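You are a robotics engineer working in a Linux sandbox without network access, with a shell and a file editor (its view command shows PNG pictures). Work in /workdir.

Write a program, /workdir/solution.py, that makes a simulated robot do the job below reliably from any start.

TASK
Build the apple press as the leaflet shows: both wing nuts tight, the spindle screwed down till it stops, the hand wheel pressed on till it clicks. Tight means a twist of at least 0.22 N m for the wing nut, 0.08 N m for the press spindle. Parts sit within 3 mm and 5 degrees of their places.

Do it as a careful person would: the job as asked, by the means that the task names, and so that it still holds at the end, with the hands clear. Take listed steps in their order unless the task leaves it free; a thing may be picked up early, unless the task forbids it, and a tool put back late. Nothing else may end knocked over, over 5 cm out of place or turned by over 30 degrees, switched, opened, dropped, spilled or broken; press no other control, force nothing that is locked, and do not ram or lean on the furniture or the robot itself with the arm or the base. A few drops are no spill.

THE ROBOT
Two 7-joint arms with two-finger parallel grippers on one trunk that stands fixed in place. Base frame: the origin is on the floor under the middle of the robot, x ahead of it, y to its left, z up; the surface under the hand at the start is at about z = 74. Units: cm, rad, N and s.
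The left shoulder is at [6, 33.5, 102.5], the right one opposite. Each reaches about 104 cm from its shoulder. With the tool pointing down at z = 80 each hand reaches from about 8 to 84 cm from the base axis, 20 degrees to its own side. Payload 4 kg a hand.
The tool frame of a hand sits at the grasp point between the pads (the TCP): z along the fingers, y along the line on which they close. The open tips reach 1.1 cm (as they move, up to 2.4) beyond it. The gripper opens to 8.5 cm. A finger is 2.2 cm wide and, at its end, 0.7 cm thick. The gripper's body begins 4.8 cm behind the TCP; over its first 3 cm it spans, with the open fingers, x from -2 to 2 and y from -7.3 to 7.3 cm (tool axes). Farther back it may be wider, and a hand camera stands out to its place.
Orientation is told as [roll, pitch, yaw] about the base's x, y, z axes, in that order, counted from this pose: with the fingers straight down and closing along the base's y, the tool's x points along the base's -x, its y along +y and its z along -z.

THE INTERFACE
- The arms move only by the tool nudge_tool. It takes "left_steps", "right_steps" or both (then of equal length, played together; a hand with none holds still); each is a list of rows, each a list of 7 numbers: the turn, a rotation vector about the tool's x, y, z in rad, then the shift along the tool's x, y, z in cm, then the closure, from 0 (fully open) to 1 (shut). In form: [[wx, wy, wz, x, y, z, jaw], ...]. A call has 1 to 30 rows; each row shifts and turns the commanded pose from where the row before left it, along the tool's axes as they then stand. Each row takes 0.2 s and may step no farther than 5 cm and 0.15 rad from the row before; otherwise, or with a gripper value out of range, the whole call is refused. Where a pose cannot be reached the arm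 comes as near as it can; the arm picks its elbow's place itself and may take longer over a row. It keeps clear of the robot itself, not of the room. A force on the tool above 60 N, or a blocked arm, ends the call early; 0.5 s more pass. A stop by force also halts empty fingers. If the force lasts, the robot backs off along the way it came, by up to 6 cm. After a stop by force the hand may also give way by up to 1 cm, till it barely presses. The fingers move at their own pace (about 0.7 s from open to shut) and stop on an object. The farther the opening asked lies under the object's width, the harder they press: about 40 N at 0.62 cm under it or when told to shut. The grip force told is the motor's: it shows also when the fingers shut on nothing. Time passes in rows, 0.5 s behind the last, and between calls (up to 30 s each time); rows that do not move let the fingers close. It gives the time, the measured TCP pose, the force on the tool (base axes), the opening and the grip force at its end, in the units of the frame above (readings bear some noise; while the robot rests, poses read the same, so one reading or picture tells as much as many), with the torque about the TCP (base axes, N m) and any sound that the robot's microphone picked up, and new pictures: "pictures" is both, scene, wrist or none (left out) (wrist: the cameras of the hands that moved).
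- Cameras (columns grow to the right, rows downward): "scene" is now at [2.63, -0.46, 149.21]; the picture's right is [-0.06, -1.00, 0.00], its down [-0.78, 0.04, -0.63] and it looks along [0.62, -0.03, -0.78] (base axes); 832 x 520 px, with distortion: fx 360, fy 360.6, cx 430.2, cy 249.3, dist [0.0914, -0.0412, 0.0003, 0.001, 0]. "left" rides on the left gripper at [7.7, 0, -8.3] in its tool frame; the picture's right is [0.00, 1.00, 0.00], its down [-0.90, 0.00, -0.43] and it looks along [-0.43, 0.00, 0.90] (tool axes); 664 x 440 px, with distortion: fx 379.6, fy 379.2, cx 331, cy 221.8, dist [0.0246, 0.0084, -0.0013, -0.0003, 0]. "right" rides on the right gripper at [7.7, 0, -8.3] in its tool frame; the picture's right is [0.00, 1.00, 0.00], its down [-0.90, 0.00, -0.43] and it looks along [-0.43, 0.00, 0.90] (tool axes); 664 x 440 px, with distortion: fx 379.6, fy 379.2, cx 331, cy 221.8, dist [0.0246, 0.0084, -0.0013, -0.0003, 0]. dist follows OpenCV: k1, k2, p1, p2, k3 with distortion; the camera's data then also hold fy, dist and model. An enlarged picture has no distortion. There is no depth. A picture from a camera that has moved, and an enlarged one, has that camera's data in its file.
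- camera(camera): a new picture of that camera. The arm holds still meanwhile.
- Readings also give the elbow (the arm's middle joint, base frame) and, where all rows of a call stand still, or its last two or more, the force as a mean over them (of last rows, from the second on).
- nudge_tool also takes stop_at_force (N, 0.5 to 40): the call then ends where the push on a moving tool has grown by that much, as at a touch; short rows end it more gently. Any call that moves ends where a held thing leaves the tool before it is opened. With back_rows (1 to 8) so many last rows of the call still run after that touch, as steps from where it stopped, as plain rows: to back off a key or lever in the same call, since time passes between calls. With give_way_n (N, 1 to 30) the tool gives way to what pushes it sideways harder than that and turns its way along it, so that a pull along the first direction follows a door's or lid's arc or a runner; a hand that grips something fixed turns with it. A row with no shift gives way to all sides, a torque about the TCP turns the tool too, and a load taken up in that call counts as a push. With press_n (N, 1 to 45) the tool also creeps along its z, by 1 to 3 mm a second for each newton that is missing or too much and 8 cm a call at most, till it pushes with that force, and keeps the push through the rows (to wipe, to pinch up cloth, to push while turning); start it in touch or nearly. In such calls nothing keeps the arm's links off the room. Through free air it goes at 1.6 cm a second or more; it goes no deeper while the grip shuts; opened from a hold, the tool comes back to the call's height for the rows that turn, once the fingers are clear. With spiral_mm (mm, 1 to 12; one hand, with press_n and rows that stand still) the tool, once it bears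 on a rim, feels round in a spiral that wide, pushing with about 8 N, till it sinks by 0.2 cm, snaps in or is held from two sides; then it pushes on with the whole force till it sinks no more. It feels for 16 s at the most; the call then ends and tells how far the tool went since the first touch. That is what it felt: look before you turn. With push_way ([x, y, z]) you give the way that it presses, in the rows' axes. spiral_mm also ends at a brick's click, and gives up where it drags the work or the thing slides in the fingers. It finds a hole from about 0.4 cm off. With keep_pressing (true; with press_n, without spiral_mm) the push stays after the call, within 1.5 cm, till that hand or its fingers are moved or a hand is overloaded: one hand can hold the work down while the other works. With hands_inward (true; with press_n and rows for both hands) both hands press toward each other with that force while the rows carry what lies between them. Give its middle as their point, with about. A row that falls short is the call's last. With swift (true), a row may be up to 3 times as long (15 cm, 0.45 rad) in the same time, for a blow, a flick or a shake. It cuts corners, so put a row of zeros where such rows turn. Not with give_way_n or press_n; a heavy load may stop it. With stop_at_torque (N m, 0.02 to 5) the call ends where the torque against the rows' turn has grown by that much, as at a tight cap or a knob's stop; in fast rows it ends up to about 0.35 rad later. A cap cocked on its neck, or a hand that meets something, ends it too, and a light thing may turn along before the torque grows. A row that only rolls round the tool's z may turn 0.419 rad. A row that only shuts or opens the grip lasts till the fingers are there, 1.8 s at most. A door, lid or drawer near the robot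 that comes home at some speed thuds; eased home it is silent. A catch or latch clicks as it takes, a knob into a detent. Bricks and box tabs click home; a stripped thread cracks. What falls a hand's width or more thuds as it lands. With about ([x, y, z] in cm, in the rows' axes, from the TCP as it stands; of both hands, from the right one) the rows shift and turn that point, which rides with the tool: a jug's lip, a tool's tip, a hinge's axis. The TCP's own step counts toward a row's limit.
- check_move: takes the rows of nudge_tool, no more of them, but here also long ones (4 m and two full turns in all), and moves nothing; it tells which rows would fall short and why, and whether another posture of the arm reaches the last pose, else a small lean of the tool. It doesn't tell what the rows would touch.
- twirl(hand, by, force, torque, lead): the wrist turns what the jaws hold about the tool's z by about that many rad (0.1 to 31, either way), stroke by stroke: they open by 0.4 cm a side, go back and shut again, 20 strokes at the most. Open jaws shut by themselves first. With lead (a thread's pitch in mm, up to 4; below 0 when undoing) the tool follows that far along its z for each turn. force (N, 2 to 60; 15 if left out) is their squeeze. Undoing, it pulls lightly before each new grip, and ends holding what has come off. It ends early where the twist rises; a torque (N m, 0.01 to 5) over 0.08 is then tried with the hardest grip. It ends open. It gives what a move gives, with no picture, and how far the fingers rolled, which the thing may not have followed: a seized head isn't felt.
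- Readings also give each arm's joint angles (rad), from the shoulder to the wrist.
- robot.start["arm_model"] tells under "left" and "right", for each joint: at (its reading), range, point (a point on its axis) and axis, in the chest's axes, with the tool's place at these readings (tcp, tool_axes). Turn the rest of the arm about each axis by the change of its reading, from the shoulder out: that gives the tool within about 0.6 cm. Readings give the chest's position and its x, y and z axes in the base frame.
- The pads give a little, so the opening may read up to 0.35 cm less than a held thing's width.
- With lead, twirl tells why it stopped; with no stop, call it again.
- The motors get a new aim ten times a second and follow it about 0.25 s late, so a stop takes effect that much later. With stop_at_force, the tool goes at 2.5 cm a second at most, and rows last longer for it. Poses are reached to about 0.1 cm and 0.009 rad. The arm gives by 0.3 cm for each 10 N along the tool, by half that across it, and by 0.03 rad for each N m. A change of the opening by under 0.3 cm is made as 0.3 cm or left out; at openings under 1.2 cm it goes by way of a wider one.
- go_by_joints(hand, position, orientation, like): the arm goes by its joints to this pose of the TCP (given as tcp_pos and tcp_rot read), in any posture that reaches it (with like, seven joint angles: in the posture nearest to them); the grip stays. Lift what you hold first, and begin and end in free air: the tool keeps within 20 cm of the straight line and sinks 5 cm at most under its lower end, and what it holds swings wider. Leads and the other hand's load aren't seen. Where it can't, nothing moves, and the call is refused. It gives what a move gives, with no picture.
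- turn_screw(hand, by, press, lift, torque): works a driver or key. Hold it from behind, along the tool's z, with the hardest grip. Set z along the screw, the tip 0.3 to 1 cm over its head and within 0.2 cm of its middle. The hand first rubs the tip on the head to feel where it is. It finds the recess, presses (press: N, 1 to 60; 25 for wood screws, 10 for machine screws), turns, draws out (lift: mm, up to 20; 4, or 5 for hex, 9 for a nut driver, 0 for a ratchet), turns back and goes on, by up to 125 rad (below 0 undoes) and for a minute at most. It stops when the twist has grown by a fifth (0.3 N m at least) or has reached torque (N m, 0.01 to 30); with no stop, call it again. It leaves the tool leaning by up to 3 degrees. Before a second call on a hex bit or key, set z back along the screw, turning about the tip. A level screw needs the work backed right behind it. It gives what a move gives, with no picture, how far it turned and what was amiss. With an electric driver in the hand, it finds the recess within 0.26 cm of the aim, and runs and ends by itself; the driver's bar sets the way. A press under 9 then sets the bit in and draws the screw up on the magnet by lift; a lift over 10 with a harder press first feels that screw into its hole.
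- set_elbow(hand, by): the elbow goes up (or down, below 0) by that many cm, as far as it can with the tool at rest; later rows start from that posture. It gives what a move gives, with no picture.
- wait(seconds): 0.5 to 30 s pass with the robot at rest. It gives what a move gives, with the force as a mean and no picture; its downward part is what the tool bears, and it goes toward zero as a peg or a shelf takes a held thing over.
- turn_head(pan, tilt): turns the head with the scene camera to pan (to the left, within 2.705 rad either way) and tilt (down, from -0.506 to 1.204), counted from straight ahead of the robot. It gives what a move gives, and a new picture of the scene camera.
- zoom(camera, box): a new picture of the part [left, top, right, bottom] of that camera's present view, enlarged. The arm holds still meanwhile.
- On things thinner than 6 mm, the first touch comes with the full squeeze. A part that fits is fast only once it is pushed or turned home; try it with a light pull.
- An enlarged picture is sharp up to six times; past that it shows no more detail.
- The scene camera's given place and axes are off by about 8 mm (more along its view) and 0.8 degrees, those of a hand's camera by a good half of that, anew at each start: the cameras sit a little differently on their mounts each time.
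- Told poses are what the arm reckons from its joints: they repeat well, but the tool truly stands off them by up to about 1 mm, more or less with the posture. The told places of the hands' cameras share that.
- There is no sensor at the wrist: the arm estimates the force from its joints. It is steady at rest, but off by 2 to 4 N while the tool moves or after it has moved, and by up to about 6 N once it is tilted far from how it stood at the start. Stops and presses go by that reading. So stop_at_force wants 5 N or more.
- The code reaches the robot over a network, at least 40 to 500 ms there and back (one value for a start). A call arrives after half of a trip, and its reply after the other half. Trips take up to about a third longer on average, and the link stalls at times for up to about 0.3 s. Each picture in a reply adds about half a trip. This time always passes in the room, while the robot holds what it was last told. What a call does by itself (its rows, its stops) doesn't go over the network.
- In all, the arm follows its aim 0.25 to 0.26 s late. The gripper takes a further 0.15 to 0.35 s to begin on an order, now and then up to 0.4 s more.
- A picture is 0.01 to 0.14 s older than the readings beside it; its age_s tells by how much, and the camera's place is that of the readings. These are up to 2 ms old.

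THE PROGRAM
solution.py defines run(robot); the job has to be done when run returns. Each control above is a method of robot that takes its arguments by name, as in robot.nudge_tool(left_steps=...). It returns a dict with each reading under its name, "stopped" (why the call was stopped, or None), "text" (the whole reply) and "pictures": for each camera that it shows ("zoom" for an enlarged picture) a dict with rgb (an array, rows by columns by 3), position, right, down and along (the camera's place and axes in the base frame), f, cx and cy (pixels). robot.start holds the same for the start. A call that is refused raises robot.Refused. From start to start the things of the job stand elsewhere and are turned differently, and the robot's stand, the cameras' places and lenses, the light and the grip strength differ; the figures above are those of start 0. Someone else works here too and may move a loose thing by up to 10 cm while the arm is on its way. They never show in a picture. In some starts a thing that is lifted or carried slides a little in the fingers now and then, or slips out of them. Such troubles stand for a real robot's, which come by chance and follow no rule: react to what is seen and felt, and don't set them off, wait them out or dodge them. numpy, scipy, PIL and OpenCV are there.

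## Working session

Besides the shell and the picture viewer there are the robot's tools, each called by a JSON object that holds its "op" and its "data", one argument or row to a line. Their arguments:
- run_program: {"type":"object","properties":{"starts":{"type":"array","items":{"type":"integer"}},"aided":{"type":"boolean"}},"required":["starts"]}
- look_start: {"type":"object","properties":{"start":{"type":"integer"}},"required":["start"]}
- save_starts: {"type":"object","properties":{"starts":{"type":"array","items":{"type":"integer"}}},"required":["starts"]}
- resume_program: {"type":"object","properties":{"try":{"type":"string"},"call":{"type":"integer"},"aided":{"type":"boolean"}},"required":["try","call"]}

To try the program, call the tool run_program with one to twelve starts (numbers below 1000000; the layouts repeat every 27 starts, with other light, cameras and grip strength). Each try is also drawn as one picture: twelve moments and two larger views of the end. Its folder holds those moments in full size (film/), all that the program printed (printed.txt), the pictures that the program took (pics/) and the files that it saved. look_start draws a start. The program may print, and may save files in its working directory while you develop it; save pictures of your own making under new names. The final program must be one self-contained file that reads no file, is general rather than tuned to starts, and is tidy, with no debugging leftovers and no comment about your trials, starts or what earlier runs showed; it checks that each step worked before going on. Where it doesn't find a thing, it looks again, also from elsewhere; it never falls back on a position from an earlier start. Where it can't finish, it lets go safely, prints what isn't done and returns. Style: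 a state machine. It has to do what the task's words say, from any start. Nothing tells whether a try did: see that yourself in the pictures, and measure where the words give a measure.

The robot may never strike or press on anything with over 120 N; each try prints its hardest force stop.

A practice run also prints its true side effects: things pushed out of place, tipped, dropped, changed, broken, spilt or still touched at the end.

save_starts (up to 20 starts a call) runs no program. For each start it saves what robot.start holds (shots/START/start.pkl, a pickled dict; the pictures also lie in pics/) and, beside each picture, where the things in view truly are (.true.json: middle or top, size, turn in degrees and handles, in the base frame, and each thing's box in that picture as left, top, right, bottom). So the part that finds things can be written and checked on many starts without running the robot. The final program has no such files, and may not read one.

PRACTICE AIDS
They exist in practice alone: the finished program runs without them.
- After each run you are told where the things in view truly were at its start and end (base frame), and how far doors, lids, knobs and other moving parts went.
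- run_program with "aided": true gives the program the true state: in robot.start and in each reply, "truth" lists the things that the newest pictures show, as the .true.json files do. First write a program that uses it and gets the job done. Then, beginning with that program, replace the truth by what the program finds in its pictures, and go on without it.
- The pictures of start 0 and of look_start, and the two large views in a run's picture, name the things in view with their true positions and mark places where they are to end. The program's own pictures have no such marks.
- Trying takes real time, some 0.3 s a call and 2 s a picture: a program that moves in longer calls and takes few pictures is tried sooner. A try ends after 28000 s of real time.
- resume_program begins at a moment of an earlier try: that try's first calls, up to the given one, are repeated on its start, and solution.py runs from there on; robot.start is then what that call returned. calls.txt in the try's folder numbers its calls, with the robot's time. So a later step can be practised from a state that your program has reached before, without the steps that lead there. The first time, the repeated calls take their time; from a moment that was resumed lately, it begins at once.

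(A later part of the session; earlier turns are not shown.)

```bash
cd /workdir && cat src/50_hand.py src/60_parts.py src/70_plans.py
```

```text
class Hand(Limb):
    """One arm of the robot: its readings, its moves and its camera."""

    def __init__(self, robot, side):
        super().__init__(side, robot.start)
        self.robot, self.side = robot, side
        self.correction, self.mount, self.ground = np.eye(4), CAMERA, None
        self.opening = FULL_GAP
        self.load, self.in_hand = None, np.eye(4)
        self.read(robot.start)
        self.aim, self.settled = self.pose, 1

    def read(self, reply):
        def value(name):
            return np.array(reply[f'{self.side}_{name}'], float)

        self.pose = frame(Rotation.from_euler('xyz', value('tcp_rot')).as_matrix(), value('tcp_pos')) @ DOWN
        self.gap, self.squeeze = float(value('finger_gap')), float(value('grip_force'))
        self.force, self.torque, self.joints = value('contact_force'), value('torque'), value('joint angles')
        self.text = reply['text']
        if self.load:
            self.load.pose = self.pose @ self.in_hand

    def rows(self, poses):
        steps = [inverse(a) @ b for a, b in zip([self.aim, *poses], poses)]
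        return [[*turn_between(np.eye(4), step).tolist(), *step[:3, 3].tolist(), 1 - self.opening / FULL_GAP]
                for step in steps]

    def can_follow(self, poses):
        poses = poses[::-ceil(len(poses) / 30)][::-1]
        return 'fall short' not in self.robot.check_move(**{f'{self.side}_steps': self.rows(poses)})['text']

    def follow(self, poses, **options):
        """Moves through the poses, one to a row. Tells whether it got to the end."""
        for first in range(0, len(poses), 30):
            part = poses[first:first + 30]
            reply = self.robot.nudge_tool(**{f'{self.side}_steps': self.rows(part)}, **options)
            self.read(reply)
            lost = bool(reply['stopped']) or distance(self.pose, part[-1]) > 0.6 or angle(self.pose, part[-1]) > 0.06
            self.settled = 1 if lost or 'press_n' in options else min(self.settled + 1, 4)
            self.aim = blend(part[-1], self.pose, 1 / self.settled)
            if lost:
                return False
        return True

    def slide(self, pose, step=2.0, **options):
        return self.follow(line(self.aim, pose, step, min(0.12, step / 10)), **options)

    def swing(self, pose, joints):
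        """Goes by the joints, to end in the posture nearest to the given one."""
        orientation = Rotation.from_matrix((pose @ DOWN)[:3, :3]).as_euler('xyz')
        try:
            self.read(self.robot.go_by_joints(hand=self.side, position=pose[:3, 3].tolist(),
                                              orientation=orientation.tolist(), like=joints.tolist()))
        except self.robot.Refused:
            return False
        self.aim, self.settled = self.pose, 1
        return distance(self.pose, pose) < 1.0

    def open_to(self, gap):
        self.opening = float(np.clip(gap, 0, FULL_GAP))
        self.follow([self.aim] * 2)

    def solids(self):
        fingers, links = hand_solids(round(min(max(self.gap - 0.3, 0), FULL_GAP), 1))
        return [solid.moved(self.pose) for solid in fingers + links]

    def photograph(self, points=None):
        """A picture of the hand's camera, enlarged so that it just holds the points, if there are any."""
        if points is not None:
            local = apply(inverse(self.pose @ self.mount), points)
            pixels = np.clip(PICTURE / 2 + 380 * local[:, :2] / np.maximum(local[:, 2:], 1), 0, PICTURE)
            half = PICTURE / 2 * max(1 / 6, ((np.ptp(pixels, axis=0) + 8) / PICTURE).max())
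            if half[0] < 0.42 * PICTURE[0]:
                middle = np.clip((pixels.min(0) + pixels.max(0)) / 2, half, PICTURE - half)
                window = np.rint([*(middle - half), *(middle + half)]).astype(int).tolist()
                return self.robot.zoom(camera=self.side, box=window)['pictures']['zoom']
        return self.robot.camera(camera=self.side)['pictures'][self.side]

    def view(self, points=None):
        return View(self.photograph(points), self.correction, self.solids(), self.ground)

    def calibrate(self):
        """Finds how the camera really sits on the hand, from the fingers at three openings."""
        self.mount, sightings = CAMERA, []
        for gap, strips in reversed(STRIPS.items()):
            self.open_to(gap)
            corners = list(itertools.product((-0.4, 2.8), (-gap / 2 - 2, gap / 2 + 2), (tip(gap) - 4, tip(gap) + 1)))
            sightings.append((View(self.photograph(apply(self.pose, corners)), np.eye(4)), strips))
        self.correction, support = calibrate_camera(sightings, self.pose)
        self.mount = inverse(self.pose) @ sightings[0][0].pose @ self.correction
        return support > 0.45

    def looking(self, eye, target, roll=0.0):
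        """The pose that puts the camera at eye, looking at target, on the hand's far side but for roll."""
        along = unit(np.subtract(target, eye))
        right = unit(np.cross(along, heading(roll) + Z * 0.01))
        return frame(np.c_[right, np.cross(along, right), along], eye) @ inverse(self.mount)

    def parking(self):
        return self.looking((46, self.sign * 52, TABLE + 48), (46, self.sign * 52, TABLE), self.sign * 0.3)


# ------------------------------------------------------------------------------- the parts

Grip = namedtuple('Grip', 'tool width spare cost rough')
Rest = namedtuple('Rest', 'pose yaws grips')
Kind = namedtuple('Kind', 'name shape twins rests score support')
LEANS = (0, 8, 15, 22, 28, 34, 40, 46, 52)


def pinches(contact, closing, depth, width, spare, leans=LEANS, up=Z, cost=0.0, rough=False):
    """Grips that close along an axis, leaning about it, with the pads' low corner depth under the contact.

    They open by spare more than the width. Rough grips serve only to move a part to a better place.
    """
    grips, side = [], np.cross(closing, up)
    for lean in map(radians, leans):
        back, across = up * cos(lean) + side * sin(lean), side * cos(lean) - up * sin(lean)
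        inset = min(PAD, depth / (abs(sin(lean)) + cos(lean)))
        overlap = (depth - inset * abs(sin(lean))) / cos(lean)
        origin = contact + back * (tip(width) - overlap) - np.sign(lean) * across * (PAD - inset)
        for way in (np.array(closing, float), -np.array(closing, float)):
            tool = frame(np.c_[np.cross(back, way), way, -back], origin)
            grips.append(Grip(tool, width, spare, cost, rough))
    return grips


def either_way(leans):
    return sorted({*leans, *(-lean for lean in leans)})


def spins(count):
    return np.array([turn(Z * 2 * pi * k / count) for k in range(count)])


def resting(height=0.0, tilt=(0.0, 0.0, 0.0)):
    return shift(Z * (TABLE + height)) @ turn(tilt)


def fan(count, period=2 * pi):
    return np.arange(count) * period / count


def pan_grips():
    return [grip for way in map(heading, np.radians(range(30, 331, 15)))
            for grip in pinches(7.79 * way + 2.1 * Z, way, 0.68, 0.43, 0.8, either_way(LEANS))]


def stave_grips():
    leans = (0, 4, 8, 12, 15, 18, 22, 28, 34, 40, 46, 52, 58)
    return (pinches((0, 0, 8.0), X, 1.1, 0.9, 1.0, leans) + pinches((0, 0.35, 8.35), X, 0.65, 0.9, 0.7, leans, cost=0.4)
            + pinches((0, 0, 8.0), Y, 1.0, 2.6, 1.0, cost=0.4))


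def nut_grips():
    leans = either_way(LEANS + (58, 64, 70))
    slant = [(side * 0.77, 0, -0.63) for side in (-1, 1)]
    return (pinches((0, 0, 1.65), X, 0.58, 4.0, 1.0, leans, Y)
            + [grip for way in slant for grip in pinches((-0.68 * way[0], 0, 1.05), unit(way), 0.58, 3.3, 0.9, leans, Y, 1, True)]
            + [grip for x in (-0.9, 0.9) for grip in pinches((x, 0, 1.11), Z, 0.58, 2.22, 0.9, leans, Y, 2, True)])


SPINDLE_DROOP = 0.135


def spindle_grips():
    leans, up = either_way(LEANS + (58, 64)), apply(turn(X * SPINDLE_DROOP), Y)
    return (pinches((0, 0, (NECK + COLLAR) / 2), X, 1.05, 2 * KNURL - 0.04, 1.2, leans, up)
            + pinches((0, 0, 4.2), X, 0.85, 1.18, 1.0, leans, up, 1, True))


def standing(grips=(), yaws=(0.0,), height=0.0):
    return Rest(resting(height), yaws, grips)


KINDS = {kind.name: kind for kind in (
    Kind('base', BASE, spins(1), [standing(yaws=np.arange(-0.32, 0.33, 0.04))], 1.3, 0.3),
    Kind('leaflet', LEAFLET, spins(1), [standing(yaws=np.arange(-0.51, 0.52, 0.03))], 1.1, 0.3),
    Kind('rack', RACK, spins(2), [standing(yaws=fan(52, pi))], 0.6, 0.3),
    Kind('pan', PAN, spins(1), [standing(pan_grips(), fan(60))], 1.5, 0.4),
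    Kind('hoop', HOOP, spins(24), [standing(pinches((5.385, 0, 1.3), X, 1.05, 1.73, 1.4, either_way(LEANS)))], 1.0, 0.4),
    Kind('plate', PLATE, spins(24), [standing(pinches((0, 0, 7.5), X, 1.1, 2.78, 1.4))], 0.9, 0.4),
    Kind('stand', STAND, spins(1), [standing()], 1.0, 0.3),
    Kind('beam', BEAM, spins(2), [standing(pinches((0, 0, 1.1), X, 0.85, 3.4, 1.4), fan(62, pi))], 0.7, 0.4),
    Kind('wheel', WHEEL, spins(24), [standing(pinches((0, 0, 0.8), X, 0.62, 5.7, 1.2))], 0.85, 0.4),
    Kind('spindle', SPINDLE, spins(1),
         [Rest(resting(0.57, X * (pi / 2 - SPINDLE_DROOP)), fan(62), spindle_grips())], 1.0, 0.3),
    Kind('cup', CUP, spins(24), [standing(pinches((0, 0, 2.9), X, 1.2, 4.8, 1.4))], 0.5, 0.4),
    Kind('nut', NUT, spins(1), [Rest(resting(BOSS, X * pi / 2), fan(32), nut_grips())], 0.5, 0.35),
    Kind('stave', STAVE, spins(2), [standing(stave_grips(), fan(16, pi), STAVE_FOOT)], 0.6, 0.35))}


class Thing:
    """A thing on the table: where it is, how it rests, and whether it is built in."""

    def __init__(self, kind, pose, rest=None):
        self.kind, self.shape, self.name = kind, kind.shape, kind.name
        self.pose, self.rest = pose, rest or kind.rests[0]
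        self.built = False

    def solids(self):
        return self.shape.placed(self.pose)

    def skin(self):
        return apply(self.pose, self.shape.skin)


# ------------------------------------------------------------------------------- planning

Goal = namedtuple('Goal', 'mate offsets rise sweep rest', defaults=[0.0, None])
Plan = namedtuple('Plan', 'cost thing hand grip goal offset')
LEAST_ROOM, GOOD_ROOM = 0.08, 0.5
STAND_OFF, BACK_OFF, LIFT = 9.0, 3.0, 2.5
DETOUR = 3.0


def backed(tools, length):
    return tools @ shift(-Z * length)


def lifted(poses, height):
    return shift(Z * height) @ poses


def pick_way(poses, tools):
    """The poses that a hand passes as it takes a part."""
    held = poses @ tools
    return [held, backed(held, 1.2), backed(held, BACK_OFF), lifted(held, LIFT)]


def place_way(poses, tools, goal):
    """The poses that a hand passes as it puts a part down, turns it if it has to, and leaves."""
    held = poses @ tools
    turned = [poses @ turn(-Z * goal.sweep * share) @ tools for share in (0.5, 1.0) if goal.sweep]
    return [held, lifted(held, goal.rise), lifted(held, goal.rise / 2), *turned, backed([held, *turned][-1], BACK_OFF)]


class Holds:
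    """What it costs to hold a part: a row for each hand and grip, a column for each pose.

    The costs begin as those of the arm's posture. Tight places are added where a plan needs to know.
    """

    def __init__(self, rows, poses, obstacles, goal=None):
        self.rows, self.obstacles = rows, obstacles
        tools = np.array([grip.tool for _, grip in rows])[:, None]
        self.ways = np.stack(place_way(poses, tools, goal) if goal else pick_way(poses, tools), 2)
        lean, slant = (np.arccos(np.clip(-(self.ways[:, :, 0] @ eye)[..., 2, 2], -1, 1)) for eye in (np.eye(4), CAMERA))
        self.costs = np.where(lean < 1.25, 0.4 * lean ** 2 + 1.5 * np.maximum(slant - 0.5, 0) ** 2, np.inf)
        for (hand, grip), costs, ways in zip(rows, self.costs, self.ways):
            upright = costs < np.inf
            if upright.any():
                costs[upright] += hand.strain(ways[upright]).reshape(upright.sum(), -1).max(1) + grip.cost / 2
        self.checked = np.zeros(self.costs.shape, bool)

    def holds(self, row, column):
        """Tells whether a cost is final. If it was not, it is so afterwards."""
        if self.checked[row, column]:
            return True
        (hand, grip), room = self.rows[row], GOOD_ROOM
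        for tool, gap in itertools.product(self.ways[row, column], (grip.width + grip.spare, grip.width)):
            room = hand.room(tool, gap, self.obstacles, room) if room >= LEAST_ROOM else room
        self.costs[row, column] += 2 * (1 - room / GOOD_ROOM) ** 2 if room >= LEAST_ROOM else np.inf
        self.checked[row, column] = True
        return False

    def best(self, row):
        """The least final cost of a row, and its column."""
        while self.costs[row].min() < np.inf and not self.holds(row, self.costs[row].argmin()):
            pass
        return self.costs[row].min(), self.costs[row].argmin()


def takes(hands, thing, obstacles, rough=False):
    rows = [(hand, grip) for hand in hands for grip in thing.rest.grips if rough or not grip.rough]
    return Holds(rows, thing.pose @ thing.kind.twins, obstacles)


def make_plan(cost, thing, take, row, goal, column):
    (hand, grip), twin = take.rows[row], thing.kind.twins[take.best(row)[1]]
    return Plan(cost, thing, hand, grip._replace(tool=twin @ grip.tool), goal, goal.offsets[column] @ inverse(twin))


def plan_direct(hands, thing, goal, obstacles, limit=np.inf):
    """The best way to take a part straight to its goal, if there is one that costs less than limit."""
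    take = takes(hands, thing, obstacles, rough=goal.rest is not None)
    put = Holds(take.rows, goal.mate.pose @ goal.offsets, obstacles, goal)
    while True:
        totals = take.costs.min(1) + put.costs.min(1)
        row = totals.argmin()
        if totals[row] >= limit:
            return None
        if take.holds(row, take.costs[row].argmin()) and put.holds(row, put.costs[row].argmin()):
            return make_plan(totals[row], thing, take, row, goal, put.costs[row].argmin())


def plan_detour(hands, thing, stage, goal, obstacles, limit=np.inf):
    """The best way to put a part down at one of the stage's places, from where it can go to its goal."""
    def usable(holds):
        return [row for row in range(len(holds.rows)) if holds.best(row)[0] < np.inf]

    take = takes(hands, thing, obstacles, rough=True)
    put = Holds([(hand, grip) for hand in hands for grip in stage.rest.grips if not grip.rough],
                goal.mate.pose @ goal.offsets, obstacles, goal)
    firsts, seconds = usable(take), usable(put)
    if not firsts or not seconds or not len(stage.offsets):
        return None
    places, twins = stage.mate.pose @ stage.offsets, thing.kind.twins
    leave = Holds([take.rows[row] for row in firsts], places, obstacles, stage)
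    fetch = Holds([put.rows[row] for row in seconds], (places[:, None] @ twins).reshape(-1, 4, 4), obstacles)
    while True:
        there = leave.costs + take.costs.min(1)[firsts, None]
        onward = (fetch.costs + put.costs.min(1)[seconds, None]).reshape(len(seconds), len(places), len(twins))
        totals = DETOUR + there.min(0) + onward.min((0, 2))
        place = totals.argmin()
        if totals[place] >= limit:
            return None
        first, (second, twin) = there[:, place].argmin(), divmod(onward[:, place].argmin(), len(twins))
        if leave.holds(first, place) and fetch.holds(second, place * len(twins) + twin):
            return make_plan(totals[place], thing, take, firsts[first], stage, place)
```

```bash
cd /workdir && cat src/75_bench.py src/85_job.py
```

```text
# ------------------------------------------------------------------------------ the bench

CRUISE = TABLE + 11.0
SURVEY_HEIGHT = TABLE + 42.0
SURVEY_SPOTS = ((52, 48), (78, 48), (78, 13), (52, 13))


def spreads(shifts, turns, axes=np.eye(4)):
    """Freedoms along and about the given axes; those with no spread are left out."""
    directions = axes[:3, :3].T
    freedoms = np.r_[np.c_[directions, 0 * directions], np.c_[0 * directions, directions]] * np.c_[[*shifts, *turns]]
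    return freedoms[np.r_[shifts, turns] > 0]


def pivoted(freedoms, pose, point):
    """The freedoms of a pose, with the turns made about a point in place of its origin."""
    return np.c_[freedoms[:, :3] + np.cross(freedoms[:, 3:], pose[:3, 3] - point), freedoms[:, 3:]]


def grown(points, margin):
    return np.vstack([points + margin * way for way in (X, -X, Y, -Y)])


class Bench:
    """What stands on the table, and the ways of the hands among it."""

    def __init__(self, robot):
        self.hands = [Hand(robot, side) for side in ('left', 'right')]
        self.things, self.hull, self.pose = [], None, np.eye(4)

    def named(self, name):
        return [thing for thing in self.things if thing.name == name]

    def solids(self, but=None):
        return [solid for thing in self.things if thing is not but for solid in thing.solids()]

    def obstacles(self, but=None):
        return Obstacles(self.solids(but))

    # moving

    def clearance(self, hand, poses, ends, obstacles):
        """The least share that the poses have of the room they should have, which shrinks near the ends."""
        least, gap = 1.0, max(hand.gap, hand.opening)
        if hand.strain(poses).max() == np.inf:
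            return -1.0
        for pose in poses:
            wanted = min(1.5, 0.1 + 0.2 * min(distance(pose, end) for end in ends))
            room = hand.room(pose, gap, obstacles, wanted)
            if hand.load:
                room = obstacles.room(apply(pose @ hand.in_hand, hand.load.shape.skin), 0.0, room)
            least = min(least, room / wanted)
            if least < 0:
                break
        return least

    def exits(self, hand, pose, sidesteps, ends, obstacles):
        """Ways from a pose up to where the hand can travel: their clearances, lengths and corners."""
        found = []
        for first, extra in itertools.product([pose, backed(pose, 7), *[shift(step) @ pose for step in sidesteps]], (0, 5, 10, 16)):
            low = first[2, 3] - 3.0
            if hand.load:
                low = min(low, apply(first @ hand.in_hand, hand.load.shape.skin)[:, 2].min())
            rise = max(0.0, CRUISE - low) + extra
            corners = [pose] + [first] * (first is not pose) + [hand.raised(first, rise)] * bool(rise)
            poses = [step for a, b in zip(corners, corners[1:]) for step in line(a, b, 1.0)]
            clear = self.clearance(hand, poses, ends, obstacles) if poses else 1.0
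            if clear > 0:
                found.append((clear, len(poses), corners))
        return found

    def route(self, hand, target):
        """Stretches of poses that lead clear of everything to the target, or None."""
        obstacles, ends = self.obstacles(hand.load), (hand.aim, target)
        if distance(*ends) < 12 and self.clearance(hand, line(*ends, 1.0), ends, obstacles) >= 0.7:
            return [line(*ends, 2.0)]
        best, stretches = 0.0, None
        for sidesteps in ([], [length * heading(angle) + 0.3 * Z for length in (2, 5) for angle in fan(8)]):
            pairs = itertools.product(*[self.exits(hand, end, sidesteps, ends, obstacles) for end in ends])
            for (clear_up, _, up), (clear_down, _, down) in sorted(pairs, key=lambda pair: pair[0][1] + pair[1][1]):
                if min(clear_up, clear_down) <= best + 0.1 * bool(stretches):
                    continue
                across = hand.arc(up[-1], down[-1])
                halves = [blend(a, b, 0.5) for a, b in zip([up[-1], *across], across)]
                clear = min(clear_up, clear_down, self.clearance(hand, across + halves, ends, obstacles))
                if clear > best:
                    best, stretches = clear, [*[line(a, b, 2.0) for a, b in zip(up, up[1:])], across,
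                                              *[line(a, b, 2.0) for a, b in zip(down[::-1], down[-2::-1])]]
            if best > 0.5:
                break
        return stretches

    def vantage(self, hand, tool):
        """A pose with room round it, from which the hand's camera sees what lies in the grasp at tool."""
        obstacles = self.obstacles()
        poses = [lifted(backed(tool, back), up) for back, up in ((STAND_OFF, 0), (6, 3), (3, 5), (14, 0), (6, 0), (3, 2), (3, 0))]
        poses = [pose for pose in poses if hand.strain(pose)[0] < np.inf]
        return max(poses, key=lambda pose: hand.room(pose, hand.opening, obstacles, 0.8), default=backed(tool, BACK_OFF))

    def go(self, hand, target):
        stretches = self.route(hand, target)
        if stretches is None:
            raise Trouble(f'the {hand.side} hand has no free way')
        for poses in stretches:
            if not hand.follow(poses):
                raise Trouble(f'the {hand.side} hand was stopped on its way')

    def park(self, hand):
        if distance(hand.aim, hand.parking()) > 3:
            self.go(hand, hand.parking())

    # looking

    def survey(self):
        """Pictures of the whole table, from above."""
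        views = []
        for hand in self.hands:
            hand.open_to(FULL_GAP)
            own = []
            for x, y in SURVEY_SPOTS:
                self.go(hand, hand.looking((x, hand.sign * y, SURVEY_HEIGHT), (x, hand.sign * y, TABLE)))
                own.append(hand.view())
            self.park(hand)
            hand.ground = np.median([view.ground for view in own], 0) if hand.ground is None else hand.ground
            views += own
        return views

    def find(self, chart, kind, but=None):
        """The thing of a kind that the chart shows best, away from the things that are known."""
        obstacles = Obstacles(self.solids(but), floor=0.0)
        found = [(score, pose, rest) for rest in kind.rests for score, pose in chart.search(kind.shape, rest.pose, rest.yaws, 5)]
        for score, pose, rest in sorted(found, key=lambda entry: -entry[0]):
            if score < kind.score:
                break
            match = fit([(view, kind.shape) for view in chart.views], pose, spreads((0.3, 0.3, 0), (0, 0, 0.1)), (0.4, 0.25, 0.15))
            thing = Thing(kind, match.pose, rest)
            if obstacles.room(thing.skin(), -0.15) > 0:
                return thing
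        return None

    def match(self, views, thing, freedoms):
        near = [solid for other in self.things if other is not thing and distance(other.pose, thing.pose) < 30
                for solid in other.solids()]
        return locate([(view, thing.shape) for view in views], thing.pose, freedoms, near)

    def free_places(self, thing, rest):
        """Poses within the known part of the table where a part would lie well clear of the others."""
        obstacles = Obstacles(self.solids(thing), floor=0.0)
        spots = [(x, y) for x in np.arange(44.0, 80, 4) for y in np.arange(-48.0, 49, 4)
                 if cv2.pointPolygonTest(self.hull, (x, y), True) > 2]
        poses = [flat(*spot, 0, yaw) @ rest.pose for spot in spots for yaw in fan(12)]
        return np.reshape([pose for pose in poses if obstacles.room(apply(pose, thing.shape.skin), 0.0) >= 2], (-1, 4, 4))


# -------------------------------------------------------------------------------- the job

Step = namedtuple('Step', 'part mate offset spins rise sweep', defaults=[0.0])


def slot(number):
    return turn(Z * number * pi / 5) @ shift((SLOT_RADIUS, 0, SLOT_FLOOR))


STEPS = (Step('cup', 'base', shift(SEAT), 24, 1.2),
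         Step('pan', 'base', flat(0, 0, DECK, pi), 1, 2.2),
         *[Step('stave', 'pan', slot(number), 2, 2.3) for number in (5, 3, 7, 4, 6, 2, 8, 1, 9, 0)],
         Step('hoop', 'pan', shift(Z * 8.0), 24, 2.1),
         Step('plate', 'pan', shift(Z * GRATE), 24, 8.5),
         Step('beam', 'base', shift(Z * SHOULDER), 2, 4.1),
         *[Step('nut', 'base', shift((*at, STUD_TOP - 0.2)), 24, 0.8, 1.6) for at in POSTS],
         Step('spindle', 'base', shift(Z * 18.15), 24, 2.8, 1.6),
         Step('wheel', 'spindle', shift(Z * COLLAR), 24, 1.8))
TOUCH = 8.0


class Job:
    """The state machine: each state is a method that returns the next state."""

    def __init__(self, robot):
        self.bench = Bench(robot)
        self.done, self.plan = {}, None
        self.state = self.prepare

    def run(self):
        while self.state:
            self.state = self.state()

    def prepare(self):
        for hand in self.bench.hands:
            if hand.pose[2, 3] < TABLE + 36:
                hand.slide(lifted(hand.aim, TABLE + 36 - hand.pose[2, 3]), 3.0)
        for hand in self.bench.hands:
            if not hand.swing(hand.parking(), hand.postures(hand.parking())[0][0]):
                raise Trouble('no parking')
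            if not hand.calibrate():
                raise Trouble('no calibration')
        return self.survey

    def survey(self):
        bench = self.bench
        chart = Chart(bench.survey(), (40, -72), (104, 72), 0.25)
        for name, kind in KINDS.items():
            count = {'nut': 2, 'stave': 0}.get(name, 1)
            for _ in range(count):
                thing = bench.find(chart, kind)
                bench.things += [thing] if thing else []
        bench.hull = cv2.convexHull(np.float32([thing.pose[:2, 3] for thing in bench.things]))
        rack = bench.named('rack')[0]
        bench.things += [Thing(KINDS['stave'], rack.pose @ flat(x, y, STAVE_FOOT)) for x, y in POCKETS]
        return self.choose

    def goal(self, step):
        return Goal(self.bench.named(step.mate)[0], step.offset @ spins(step.spins), step.rise, step.sweep)

    def choose(self):
        bench = self.bench
        self.number = next((k for k in range(len(STEPS)) if k not in self.done), None)
        if self.number is None:
            return None
        step = STEPS[self.number]
        goal, self.plan = self.goal(step), None
        loose = [thing for thing in bench.named(step.part) if not thing.built]
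        for thing in loose:
            self.plan = plan_direct(bench.hands, thing, goal, bench.obstacles(thing),
                                    self.plan.cost if self.plan else np.inf) or self.plan
        if not self.plan or self.plan.cost > DETOUR + 2:
            for thing in sorted(loose, key=lambda thing: takes(bench.hands, thing, bench.obstacles(thing)).costs.min())[:3]:
                for stage in self.stages(thing):
                    self.plan = plan_detour(bench.hands, thing, stage, goal, bench.obstacles(thing),
                                            self.plan.cost if self.plan else np.inf) or self.plan
        if not self.plan:
            raise Trouble('no plan')
        return self.approach

    def stages(self, thing):
        """Places where a part can be put down, to be taken again in another way."""
        if thing.name == 'stave':
            free = [step.offset @ spins(2) for k, step in enumerate(STEPS)
                    if step.part == 'stave' and k > self.number and k not in self.done]
            return [Goal(self.bench.named('pan')[0], np.reshape(free, (-1, 4, 4)), 2.3, rest=thing.kind.rests[0])]
        return [Goal(self.bench, self.bench.free_places(thing, rest), 1.5, rest=rest) for rest in thing.kind.rests[:2]]

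    def approach(self):
        bench, (_, thing, hand, grip, _, _) = self.bench, self.plan
        for other in bench.hands:
            if other is not hand:
                bench.park(other)
        hand.opening = grip.width + grip.spare
        bench.go(hand, bench.vantage(hand, thing.pose @ grip.tool))
        view = hand.view(grown(thing.skin(), 1.0))
        if thing.name == 'stave':
            match = bench.match([view], thing, spreads((0.15, 0.15, 0.03), (0.008, 0.008, 0.02)))
        else:
            match = bench.match([view], thing, spreads((0.3, 0.3, 0.03), (0, 0, 0.06 * (len(thing.kind.twins) < 3))))
        if match.support < thing.kind.support:
            raise Trouble('not there')
        thing.pose = match.pose
        return self.grasp

    def grasp(self):
        _, thing, hand, grip, _, _ = self.plan
        tool = thing.pose @ grip.tool
        self.bench.go(hand, backed(tool, BACK_OFF))
        if not hand.follow(line(hand.aim, tool, 0.3), stop_at_force=TOUCH):
            raise Trouble('stopped')
        hand.open_to(grip.width - 1.0)
        if abs(hand.gap - grip.width + 0.1) > 0.4:
            raise Trouble('missed')
        hand.load, hand.in_hand = thing, inverse(grip.tool)
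        hand.follow(line(hand.aim, lifted(hand.aim, LIFT), 0.4))
        return self.carry

    def seat(self):
        """Where the hand has to be for its load to be at the goal."""
        return self.plan.goal.mate.pose @ self.plan.offset @ inverse(self.plan.hand.in_hand)

    def carry(self):
        self.bench.go(self.plan.hand, lifted(self.seat(), self.plan.goal.rise))
        return self.align

    def align(self):
        bench, (_, thing, hand, grip, goal, _) = self.bench, self.plan
        view = hand.view(grown(thing.skin(), 1.5))
        closing = hand.pose[:3, 1]
        axes = frame(np.c_[np.cross(closing, Z), closing, Z])
        freedoms = spreads((0.08, 0.02, 0.25), (0.004, 0.015, 0.04 if thing.name in ('pan', 'hoop') else 0.004), axes)
        match = bench.match([view], thing, pivoted(freedoms, thing.pose, apply(hand.pose, Z * 1.5)))
        if goal.mate is not bench:
            bench.match([view], goal.mate, spreads((0.1, 0.1, 0), (0, 0, 0)))
        if match.support > 0.5 and thing.name != 'stave':
            hand.in_hand = inverse(hand.pose) @ match.pose
        hand.slide(lifted(self.seat(), goal.rise), 0.3)
        return self.insert

    def insert(self):
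        hand, seat = self.plan.hand, self.seat()
        offsets = [0 * Z] + [radius * heading(angle) for radius, count in ((0.13, 5), (0.27, 9)) for angle in fan(count)]
        for offset in offsets:
            if offset.any():
                above = lifted(seat, hand.pose[2, 3] - seat[2, 3] + 0.3)
                hand.follow([lifted(hand.aim, 0.3), shift(offset) @ above])
            hand.follow(line(hand.aim, shift(offset - Z * 0.7) @ seat, 0.15), stop_at_force=TOUCH)
            note('    stop at', hand.pose[2, 3] - seat[2, 3])
            if hand.pose[2, 3] - seat[2, 3] < {'stave': 1.15, 'cup': 0.3}.get(self.plan.thing.name, 0.9):
                return self.release
        raise Trouble('blocked')

    def release(self):
        _, thing, hand, grip, _, _ = self.plan
        hand.open_to(grip.width + grip.spare)
        hand.load = None
        hand.follow(line(hand.aim, backed(hand.aim, BACK_OFF), 0.6))
        return self.inspect

    def inspect(self):
        bench, (_, thing, hand, grip, goal, offset) = self.bench, self.plan
        bench.go(hand, bench.vantage(hand, backed(hand.aim, -BACK_OFF)))
        match = bench.match([hand.view(grown(thing.skin(), 1.5))], thing, spreads((0.1, 0.1, 0.1), (0.02, 0.02, 0.02)))
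        thing.pose = goal.mate.pose @ offset
        if goal.rest:
            thing.rest = goal.rest
        else:
            thing.built, self.done[self.number] = True, thing
        return self.choose


def run(robot):
    Job(robot).run()
```

```bash
cd /workdir && cat dev/hook.py build.py dev/rv.py dev/offline.py tmp/sub.py tmp/stop.py; ls runs; ls runs/014_start1 runs/014_start1/dbg | head -50
```

```text
# ---- dev hook (not part of the final program)
import pickle as _pk, traceback as _tb, time as _tm, os as _os, base64 as _b64, zlib as _zl, types as _ty
_LOG=open('log.txt','w'); _REC=[]; _STATE={'clock':0,'n':0,'truth':None,'stop':None}; _os.makedirs('dbg',exist_ok=True)
_G=globals()
def note(*a):
    with np.printoptions(precision=3,suppress=True,linewidth=200):
        print('[%d %.0f]'%(_STATE['n'],_STATE['clock']),*[('%.3f'%x if isinstance(x,float) else x) for x in a],file=_LOG,flush=True)
class _Proxy:
    def __init__(s,r): s._r=r; s.start=r.start; s.Refused=r.Refused
    def __getattr__(s,name):
        f=getattr(s._r,name)
        def call(**k):
            _STATE['n']+=1
            try: r=f(**k)
            except s.Refused as e:
                _REC.append((name,k,('refused',str(e)))); note('REFUSED',name,e); raise
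            _STATE['clock']=r.get('clock',_STATE['clock']); _STATE['truth']=r.get('truth',_STATE['truth'])
            q=dict(r); q['pictures']={c:{**p,'rgb':None} for c,p in r.get('pictures',{}).items()}
            _REC.append((name,k,q))
            extra=[l for l in r['text'].split('\n') if l and not l.startswith(('clock','left_','right_','chest','head pan','every row','truth','picture')) and 'joints allow' not in l]
            if r['stopped'] or (extra and name not in('zoom','camera')):
                h='left' if 'left_steps' in k or k.get('hand')=='left' else 'right'
                note('  <%s>'%name,'|'.join(extra).replace('the force on the tool changed by as much as was asked','FORCE').replace("; the commanded pose now lies on the row's line, as far along as the tool got",'')[:300],'F',np.array(r.get(h+'_contact_force',0)),'T',np.array(r.get(h+'_torque',0)))
            return r
        return call
def _named():
    d={}
    for k,kind in KINDS.items():
        d[id(kind)]=('kind',k); d[id(kind.shape)]=('shape',k)
        for i,r in enumerate(kind.rests): d[id(r)]=('rest',k,i)
    for i,s in enumerate(STEPS): d[id(s)]=('step',i)
    return d
def _freeze(o,memo,named):
    if id(o) in named: return ('@named',named[id(o)])
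    if isinstance(o,_Proxy): return ('@robot',)
    if isinstance(o,_ty.MethodType): return ('@method',_freeze(o.__self__,memo,named),o.__name__)
    if isinstance(o,tuple) and hasattr(o,'_fields'): return ('@nt',type(o).__name__,{k:_freeze(v,memo,named) for k,v in o._asdict().items()})
    if type(o) in (list,tuple,set): return ('@'+type(o).__name__,[_freeze(v,memo,named) for v in o])
    if isinstance(o,dict): return ('@dict',type(o).__name__,[(_freeze(k,memo,named),_freeze(v,memo,named)) for k,v in o.items()])
    if _G.get(type(o).__name__) is type(o) and hasattr(o,'__dict__'):
        if type(o).__name__ in('View','Chart'): return None
        if id(o) not in memo: memo[id(o)]=None; memo[id(o)]=(type(o).__name__,{k:_freeze(v,memo,named) for k,v in o.__dict__.items()})
        return ('@obj',id(o))
    return o
def _thaw(f,memo,live,robot):
    if not isinstance(f,tuple): return f
    t=lambda x:_thaw(x,memo,live,robot); k=f[0]
    if k=='@named':
        n=f[1]; return STEPS[n[1]] if n[0]=='step' else KINDS[n[1]] if n[0]=='kind' else KINDS[n[1]].shape if n[0]=='shape' else KINDS[n[1]].rests[n[2]]
    if k=='@robot': return robot
    if k=='@method': return getattr(t(f[1]),f[2])
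    if k=='@nt':
        c=_G[f[1]]; return c(**{a:t(b) for a,b in f[2].items() if a in c._fields})
    if k in('@list','@tuple','@set'): return {'@list':list,'@tuple':tuple,'@set':set}[k](t(v) for v in f[1])
    if k=='@dict': return (dict if f[1]=='dict' else _G[f[1]])({t(a):t(b) for a,b in f[2]})
    if f[1] not in live:
        c,d=memo[f[1]]; live[f[1]]=o=object.__new__(_G[c]); o.__dict__.update({a:t(b) for a,b in d.items()})
    return live[f[1]]
_vinit=View.__init__
def _view_init(s,picture,*a,**k): _vinit(s,picture,*a,**k); s.rgb=picture['rgb']; s.n=_STATE['n']
View.__init__=_view_init
def _delta(a,b): return 'd',(b[:3,3]-a[:3,3]),'deg',np.degrees(turn_between(a,b)).round(1)
_match=Bench.match
def _dev_match(s,views,thing,*a,**k):
    m=_match(s,views,thing,*a,**k); note('   match',thing.name,'sup %.2f n %d'%(m.support,m.count),*_delta(thing.pose,m.pose))
    for v in views:
        if not hasattr(v,'dbg'): v.dbg=v.rgb.copy()
        for u in v.project(v.outline(thing.shape,m.pose,s.solids(thing))[0]): cv2.circle(v.dbg,(int(u[0]*16),int(u[1]*16)),12,(0,255,255) if not thing.built and thing.name!='base' else (0,255,0),-1,cv2.LINE_AA,4)
        cv2.imwrite('dbg/%04d.jpg'%v.n,v.dbg[...,::-1])
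    return m
Bench.match=_dev_match
_find=Bench.find
def _dev_find(s,chart,kind,*a,**k):
    t=_find(s,chart,kind,*a,**k); note('   find',kind.name,t and (t.pose[:3,3],round(np.degrees(yaw_of(t.pose))),kind.rests.index(t.rest) if 0 else '')); return t
Bench.find=_dev_find
def _lean(T): return round(np.degrees(acos(min(1,-T[2,2]))))
def _wrap_state(name):
    f=getattr(Job,name)
    def g(s):
        memo={}; top=_freeze(s,memo,_named()); _pk.dump((top,memo,_STATE['n'],name),open('dbg/%04d_%s.snap'%(_STATE['n'],name),'wb'))
        p=getattr(s,'plan',None); t=_tm.process_time()
        if name=='approach': note('== PLAN',getattr(s,'number',None),p.thing.name,p.thing.pose[:3,3],p.hand.side,'w %.1f cost %.1f'%(p.grip.width,p.cost),'lean',_lean(p.thing.pose@p.grip.tool),_lean(p.goal.mate.pose@p.offset@p.grip.tool),'STAGE' if p.goal.rest else '')
        if _STATE['stop'] and _STATE['stop'](s,name): note('dev stop'); return None
        nominal=p and p.thing.pose
        try: r=f(s)
        except Trouble as e: note('!! TROUBLE in',name,':',e); raise
        extra=()
        if p and name=='grasp': extra=('gap',p.hand.gap,'sq',p.hand.squeeze,'F',p.hand.force)
        if p and name in('insert','fasten'): extra=_delta(p.goal.mate.pose@p.offset,p.thing.pose)
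        if p and name=='inspect' and _STATE['truth']:
            c=apply(p.thing.pose,(p.thing.shape.skin.min(0)+p.thing.shape.skin.max(0))/2); q=min(_STATE['truth'],key=lambda q:np.linalg.norm(q['centre']-c)); note('   truth',q['name'],q['centre']-c,q['yaw'],'tilt',q['tilt'],q['foot_top_z'])
        if p and name=='align' and _STATE['truth']:
            k=apply(nominal,(p.thing.shape.skin.min(0)+p.thing.shape.skin.max(0))/2); q=min(_STATE['truth'],key=lambda q:np.linalg.norm(q['centre']-k)); note('   truth in hand',q['name'],q['centre']-k,'tilt',q['tilt'])
        if extra or _tm.process_time()-t>8: note('  ',name,*extra,'cpu %.0f'%(_tm.process_time()-t))
        return r
    g.__name__=name; setattr(Job,name,g)
for _n in ('prepare','survey','choose','approach','grasp','carry','align','insert','fasten','release','inspect','search','recover','check','finish'):
    if hasattr(Job,_n): _wrap_state(_n)
if '_STOP' in _G: _STATE['stop']=_STOP
_run=run
def run(robot):
    try:
        P=_Proxy(robot)
        if '_SNAP' in _G:
            top,memo,n,name=_pk.loads(_zl.decompress(_b64.b64decode(_SNAP))); _STATE['n']=n
            job=_thaw(top,memo,{},P); job.state=getattr(job,name)
            _G.get('_resume',lambda j:j.run())(job)
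        else: _run(P)
    except Exception as e: note(_tb.format_exc() if not isinstance(e,Trouble) else 'END'); print('DEV CRASH',repr(e)[:200])
    finally:
        note('cpu',_tm.process_time()); st=dict(robot.start); st['pictures']={}
        _pk.dump((st,_REC),open('rec.pkl','wb'))
"""python3 build.py [dev files...] [X.snap] [--lib|--final] -> solution.py (dev hook unless --final); tmp/sol.py for import"""
import sys,glob,base64,zlib
args=[a for a in sys.argv[1:] if not a.startswith('--')]
src=''.join(open(f).read() for f in sorted(glob.glob('/workdir/src/*.py')))
open('/workdir/tmp/sol.py','w').write(src)
def piece(f): return '_SNAP=%r\n'%base64.b64encode(zlib.compress(open(f,'rb').read())) if f.endswith('.snap') else open(f).read()
if '--lib' not in sys.argv:
    out=src if '--final' in sys.argv else src+''.join('\n\n'+piece(f) for f in args)+'\n\n'+open('/workdir/dev/hook.py').read()
    open('/workdir/solution.py','w').write(out)
"""Views of a run: R=Run('011_start10'); R.view(n); R.job(n)"""
from sv import *
import sol,os,types
from PIL import Image
_h=open('/workdir/dev/hook.py').read(); _G=sol.__dict__; _ty=types
exec(_h[_h.index('def _thaw'):_h.index('_vinit=')])
class Run:
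    def __init__(s,name):
        s.d=glob.glob(f'/workdir/runs/{name}*')[0]; s.start,s.rec=pickle.load(open(s.d+'/rec.pkl','rb'))
        s.snaps=sorted(glob.glob(s.d+'/dbg/*.snap'),key=lambda f:(int(os.path.basename(f)[:4]),os.path.getmtime(f))); s.n0=int(os.path.basename(s.snaps[0])[:4])
        fs=sorted(glob.glob(s.d+'/pics/*.png'),key=lambda f:int(os.path.basename(f).split('_')[0])); ns=[s.n0+1+i for i,c in enumerate(s.rec) if c[0] in('zoom','camera')]
        s.pics=dict(zip(ns[::-1],fs[::-1]))
    def job(s,n,name=''):
        f=[f for f in s.snaps if int(os.path.basename(f)[:4])<=n and name in os.path.basename(f)][-1]; top,memo,_,_=pickle.load(open(f,'rb')); return _thaw(top,memo,{},None)
    def call(s,n): return s.rec[n-1-s.n0]
    def hand(s,n,side=None):
        name,k,r=s.call(n); side=side or k.get('camera') or k.get('hand') or ('left' if 'left_steps' in k else 'right')
        while side+'_tcp_rot' not in r: n-=1; r=s.call(n)[2] if n>s.n0 else s.start
        j=s.job(max(n,36)); h=j.bench.hands[side=='right']; h.load=None; h.read(r); return h
    def view(s,n):
        name,k,r=s.call(n); p=dict(list(r['pictures'].values())[0]); h=s.hand(n)
        p['rgb']=np.array(Image.open(s.pics[n]).convert('RGB'))
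        v=View(p,h.correction,h.solids(),h.ground); v.rgb=p['rgb']; v.hand=h; return v
def show(ims,cols=2,scale=1.0): print('shown'); montage(ims,'/workdir/tmp/a.png',cols,None,scale)
"""plans the whole job on the stored layouts, with routes; python3 dev/offline.py [starts]"""
import sys; sys.path.insert(0,'/workdir/dev')
from sv import *
F=pickle.load(open('/workdir/tmp/found.pkl','rb'))
class Rb: start=pickle.load(open('/workdir/shots/0/start.pkl','rb'))
def lean(T): return round(np.degrees(acos(min(1,-T[2,2]))))
def setup(s):
    j=Job(Rb); b=j.bench
    for k,L in F[s].items():
        for T in L: b.things.append(Thing(KINDS[k],T))
    b.hull=cv2.convexHull(np.float32([t.pose[:2,3] for t in b.things]))
    b.things+=[Thing(KINDS['stave'],b.named('rack')[0].pose@flat(x,y,STAVE_FOOT)) for x,y in POCKETS]
    for h in b.hands: h.aim=h.pose=h.parking()
    return j
def play(j,out):
    b=j.bench
    for _ in range(45):
        try:
            if not j.choose(): break
        except Trouble as e:
            out.append('%s:---'%STEPS[j.number].part); st=STEPS[j.number]; th=[t for t in b.named(st.part) if not t.built][0]
            th.pose=b.named(st.mate)[0].pose@st.offset; th.built=True; j.done[j.number]=th; continue
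        p=j.plan; th=p.thing; h=p.hand; T=p.goal.mate.pose@p.offset; flag=''
        for o in b.hands:
            if o is not h: o.aim=o.parking()
        h.opening=p.grip.width+p.grip.spare; V=b.vantage(h,th.pose@p.grip.tool)
        if b.route(h,V) is None: flag+='!A'
        h.aim=V; h.gap=h.opening
        if b.route(h,backed(th.pose@p.grip.tool,3)) is None: flag+='!G'
        h.aim=lifted(th.pose@p.grip.tool,LIFT); h.load,h.in_hand=th,inverse(p.grip.tool); h.gap=h.opening=p.grip.width
        if b.route(h,lifted(T@p.grip.tool,p.goal.rise)) is None: flag+='!C'
        out.append('%s%s:%s%d/%d%s=%.1f%s'%(th.name[:2],'*' if p.goal.rest else '',h.side[0].upper(),lean(th.pose@p.grip.tool),lean(T@p.grip.tool),'e' if p.grip.width==2.6 else 'r' if p.grip.rough else '',p.cost,flag))
        h.load=None; th.pose=T; h.gap=h.opening=p.grip.width+p.grip.spare; h.aim=backed(T@p.grip.tool,3); V=b.vantage(h,T@p.grip.tool)
        if b.route(h,V) is None: out[-1]+='!I'
        h.aim=V
        if p.goal.rest: th.rest=p.goal.rest
        else:
            th.built=True; j.done[j.number]=th
            if th.name=='spindle': th.pose=lifted(T,-2)
            if th.name=='nut': th.pose=lifted(T,-1.2)
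if __name__=='__main__':
  for s in [int(a) for a in sys.argv[1:]] or STARTS:
    t=time.time(); j=setup(s); out=[]; play(j,out)
    print(s,j.bench.named('base')[0].pose[:2,3].round(),' '.join(out),'%.0fs'%(time.time()-t),flush=True)
def sub(p,*pairs):
    p='/workdir/'+(p if '/' in p else 'src/'+p); s=open(p).read()
    for a,b in pairs:
        assert a in s,(p,a); s=s.replace(a,b)
    open(p,'w').write(s)
def cut(p,start,end,new):
    """replace from start (inclusive) up to end (exclusive; None = EOF)"""
    p='/workdir/'+(p if '/' in p else 'src/'+p); s=open(p).read(); a=s.index(start); b=s.index(end,a+1) if end else len(s)
    open(p,'w').write(s[:a]+new+s[b:])
_STOP=lambda job,name: name=='approach' and job.number>=15
001_start0
003_start0
004_start0
005_start1
005_start2
005_start3
005_start7
007_start0
008_start0
008_start7
009_start0
010_start1
010_start10
010_start12
010_start15
010_start16
010_start20
010_start23
010_start25
010_start3
010_start4
010_start5
010_start7
011_start10
012_start10
012_start15
013_start10
014_start1
014_start12
014_start16
014_start23
014_start4
014_start5
runs/014_start1:
calls.txt
dbg
film
film.png
log.txt
pics
printed.txt
rec.pkl
solution.py

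runs/014_start1/dbg:
0000_prepare.snap
0016_survey.snap
0036_approach.snap
0036_choose.snap
0039.jpg
0039_grasp.snap
0043_carry.snap
0046_align.snap
0047.jpg
0048_insert.snap
0049_release.snap
0051_inspect.snap
0053.jpg
0053_approach.snap
0053_choose.snap
0056.jpg
0056_grasp.snap
0060_carry.snap
0064_align.snap
0065.jpg
0066_insert.snap
0067_release.snap
0069_inspect.snap
0071.jpg
0071_approach.snap
0071_choose.snap
0074.jpg
0074_grasp.snap
0078_carry.snap
0081_align.snap
0082.jpg
0083_insert.snap
0084_release.snap
0086_inspect.snap
0088.jpg
0088_approach.snap
0088_choose.snap
0091.jpg
```

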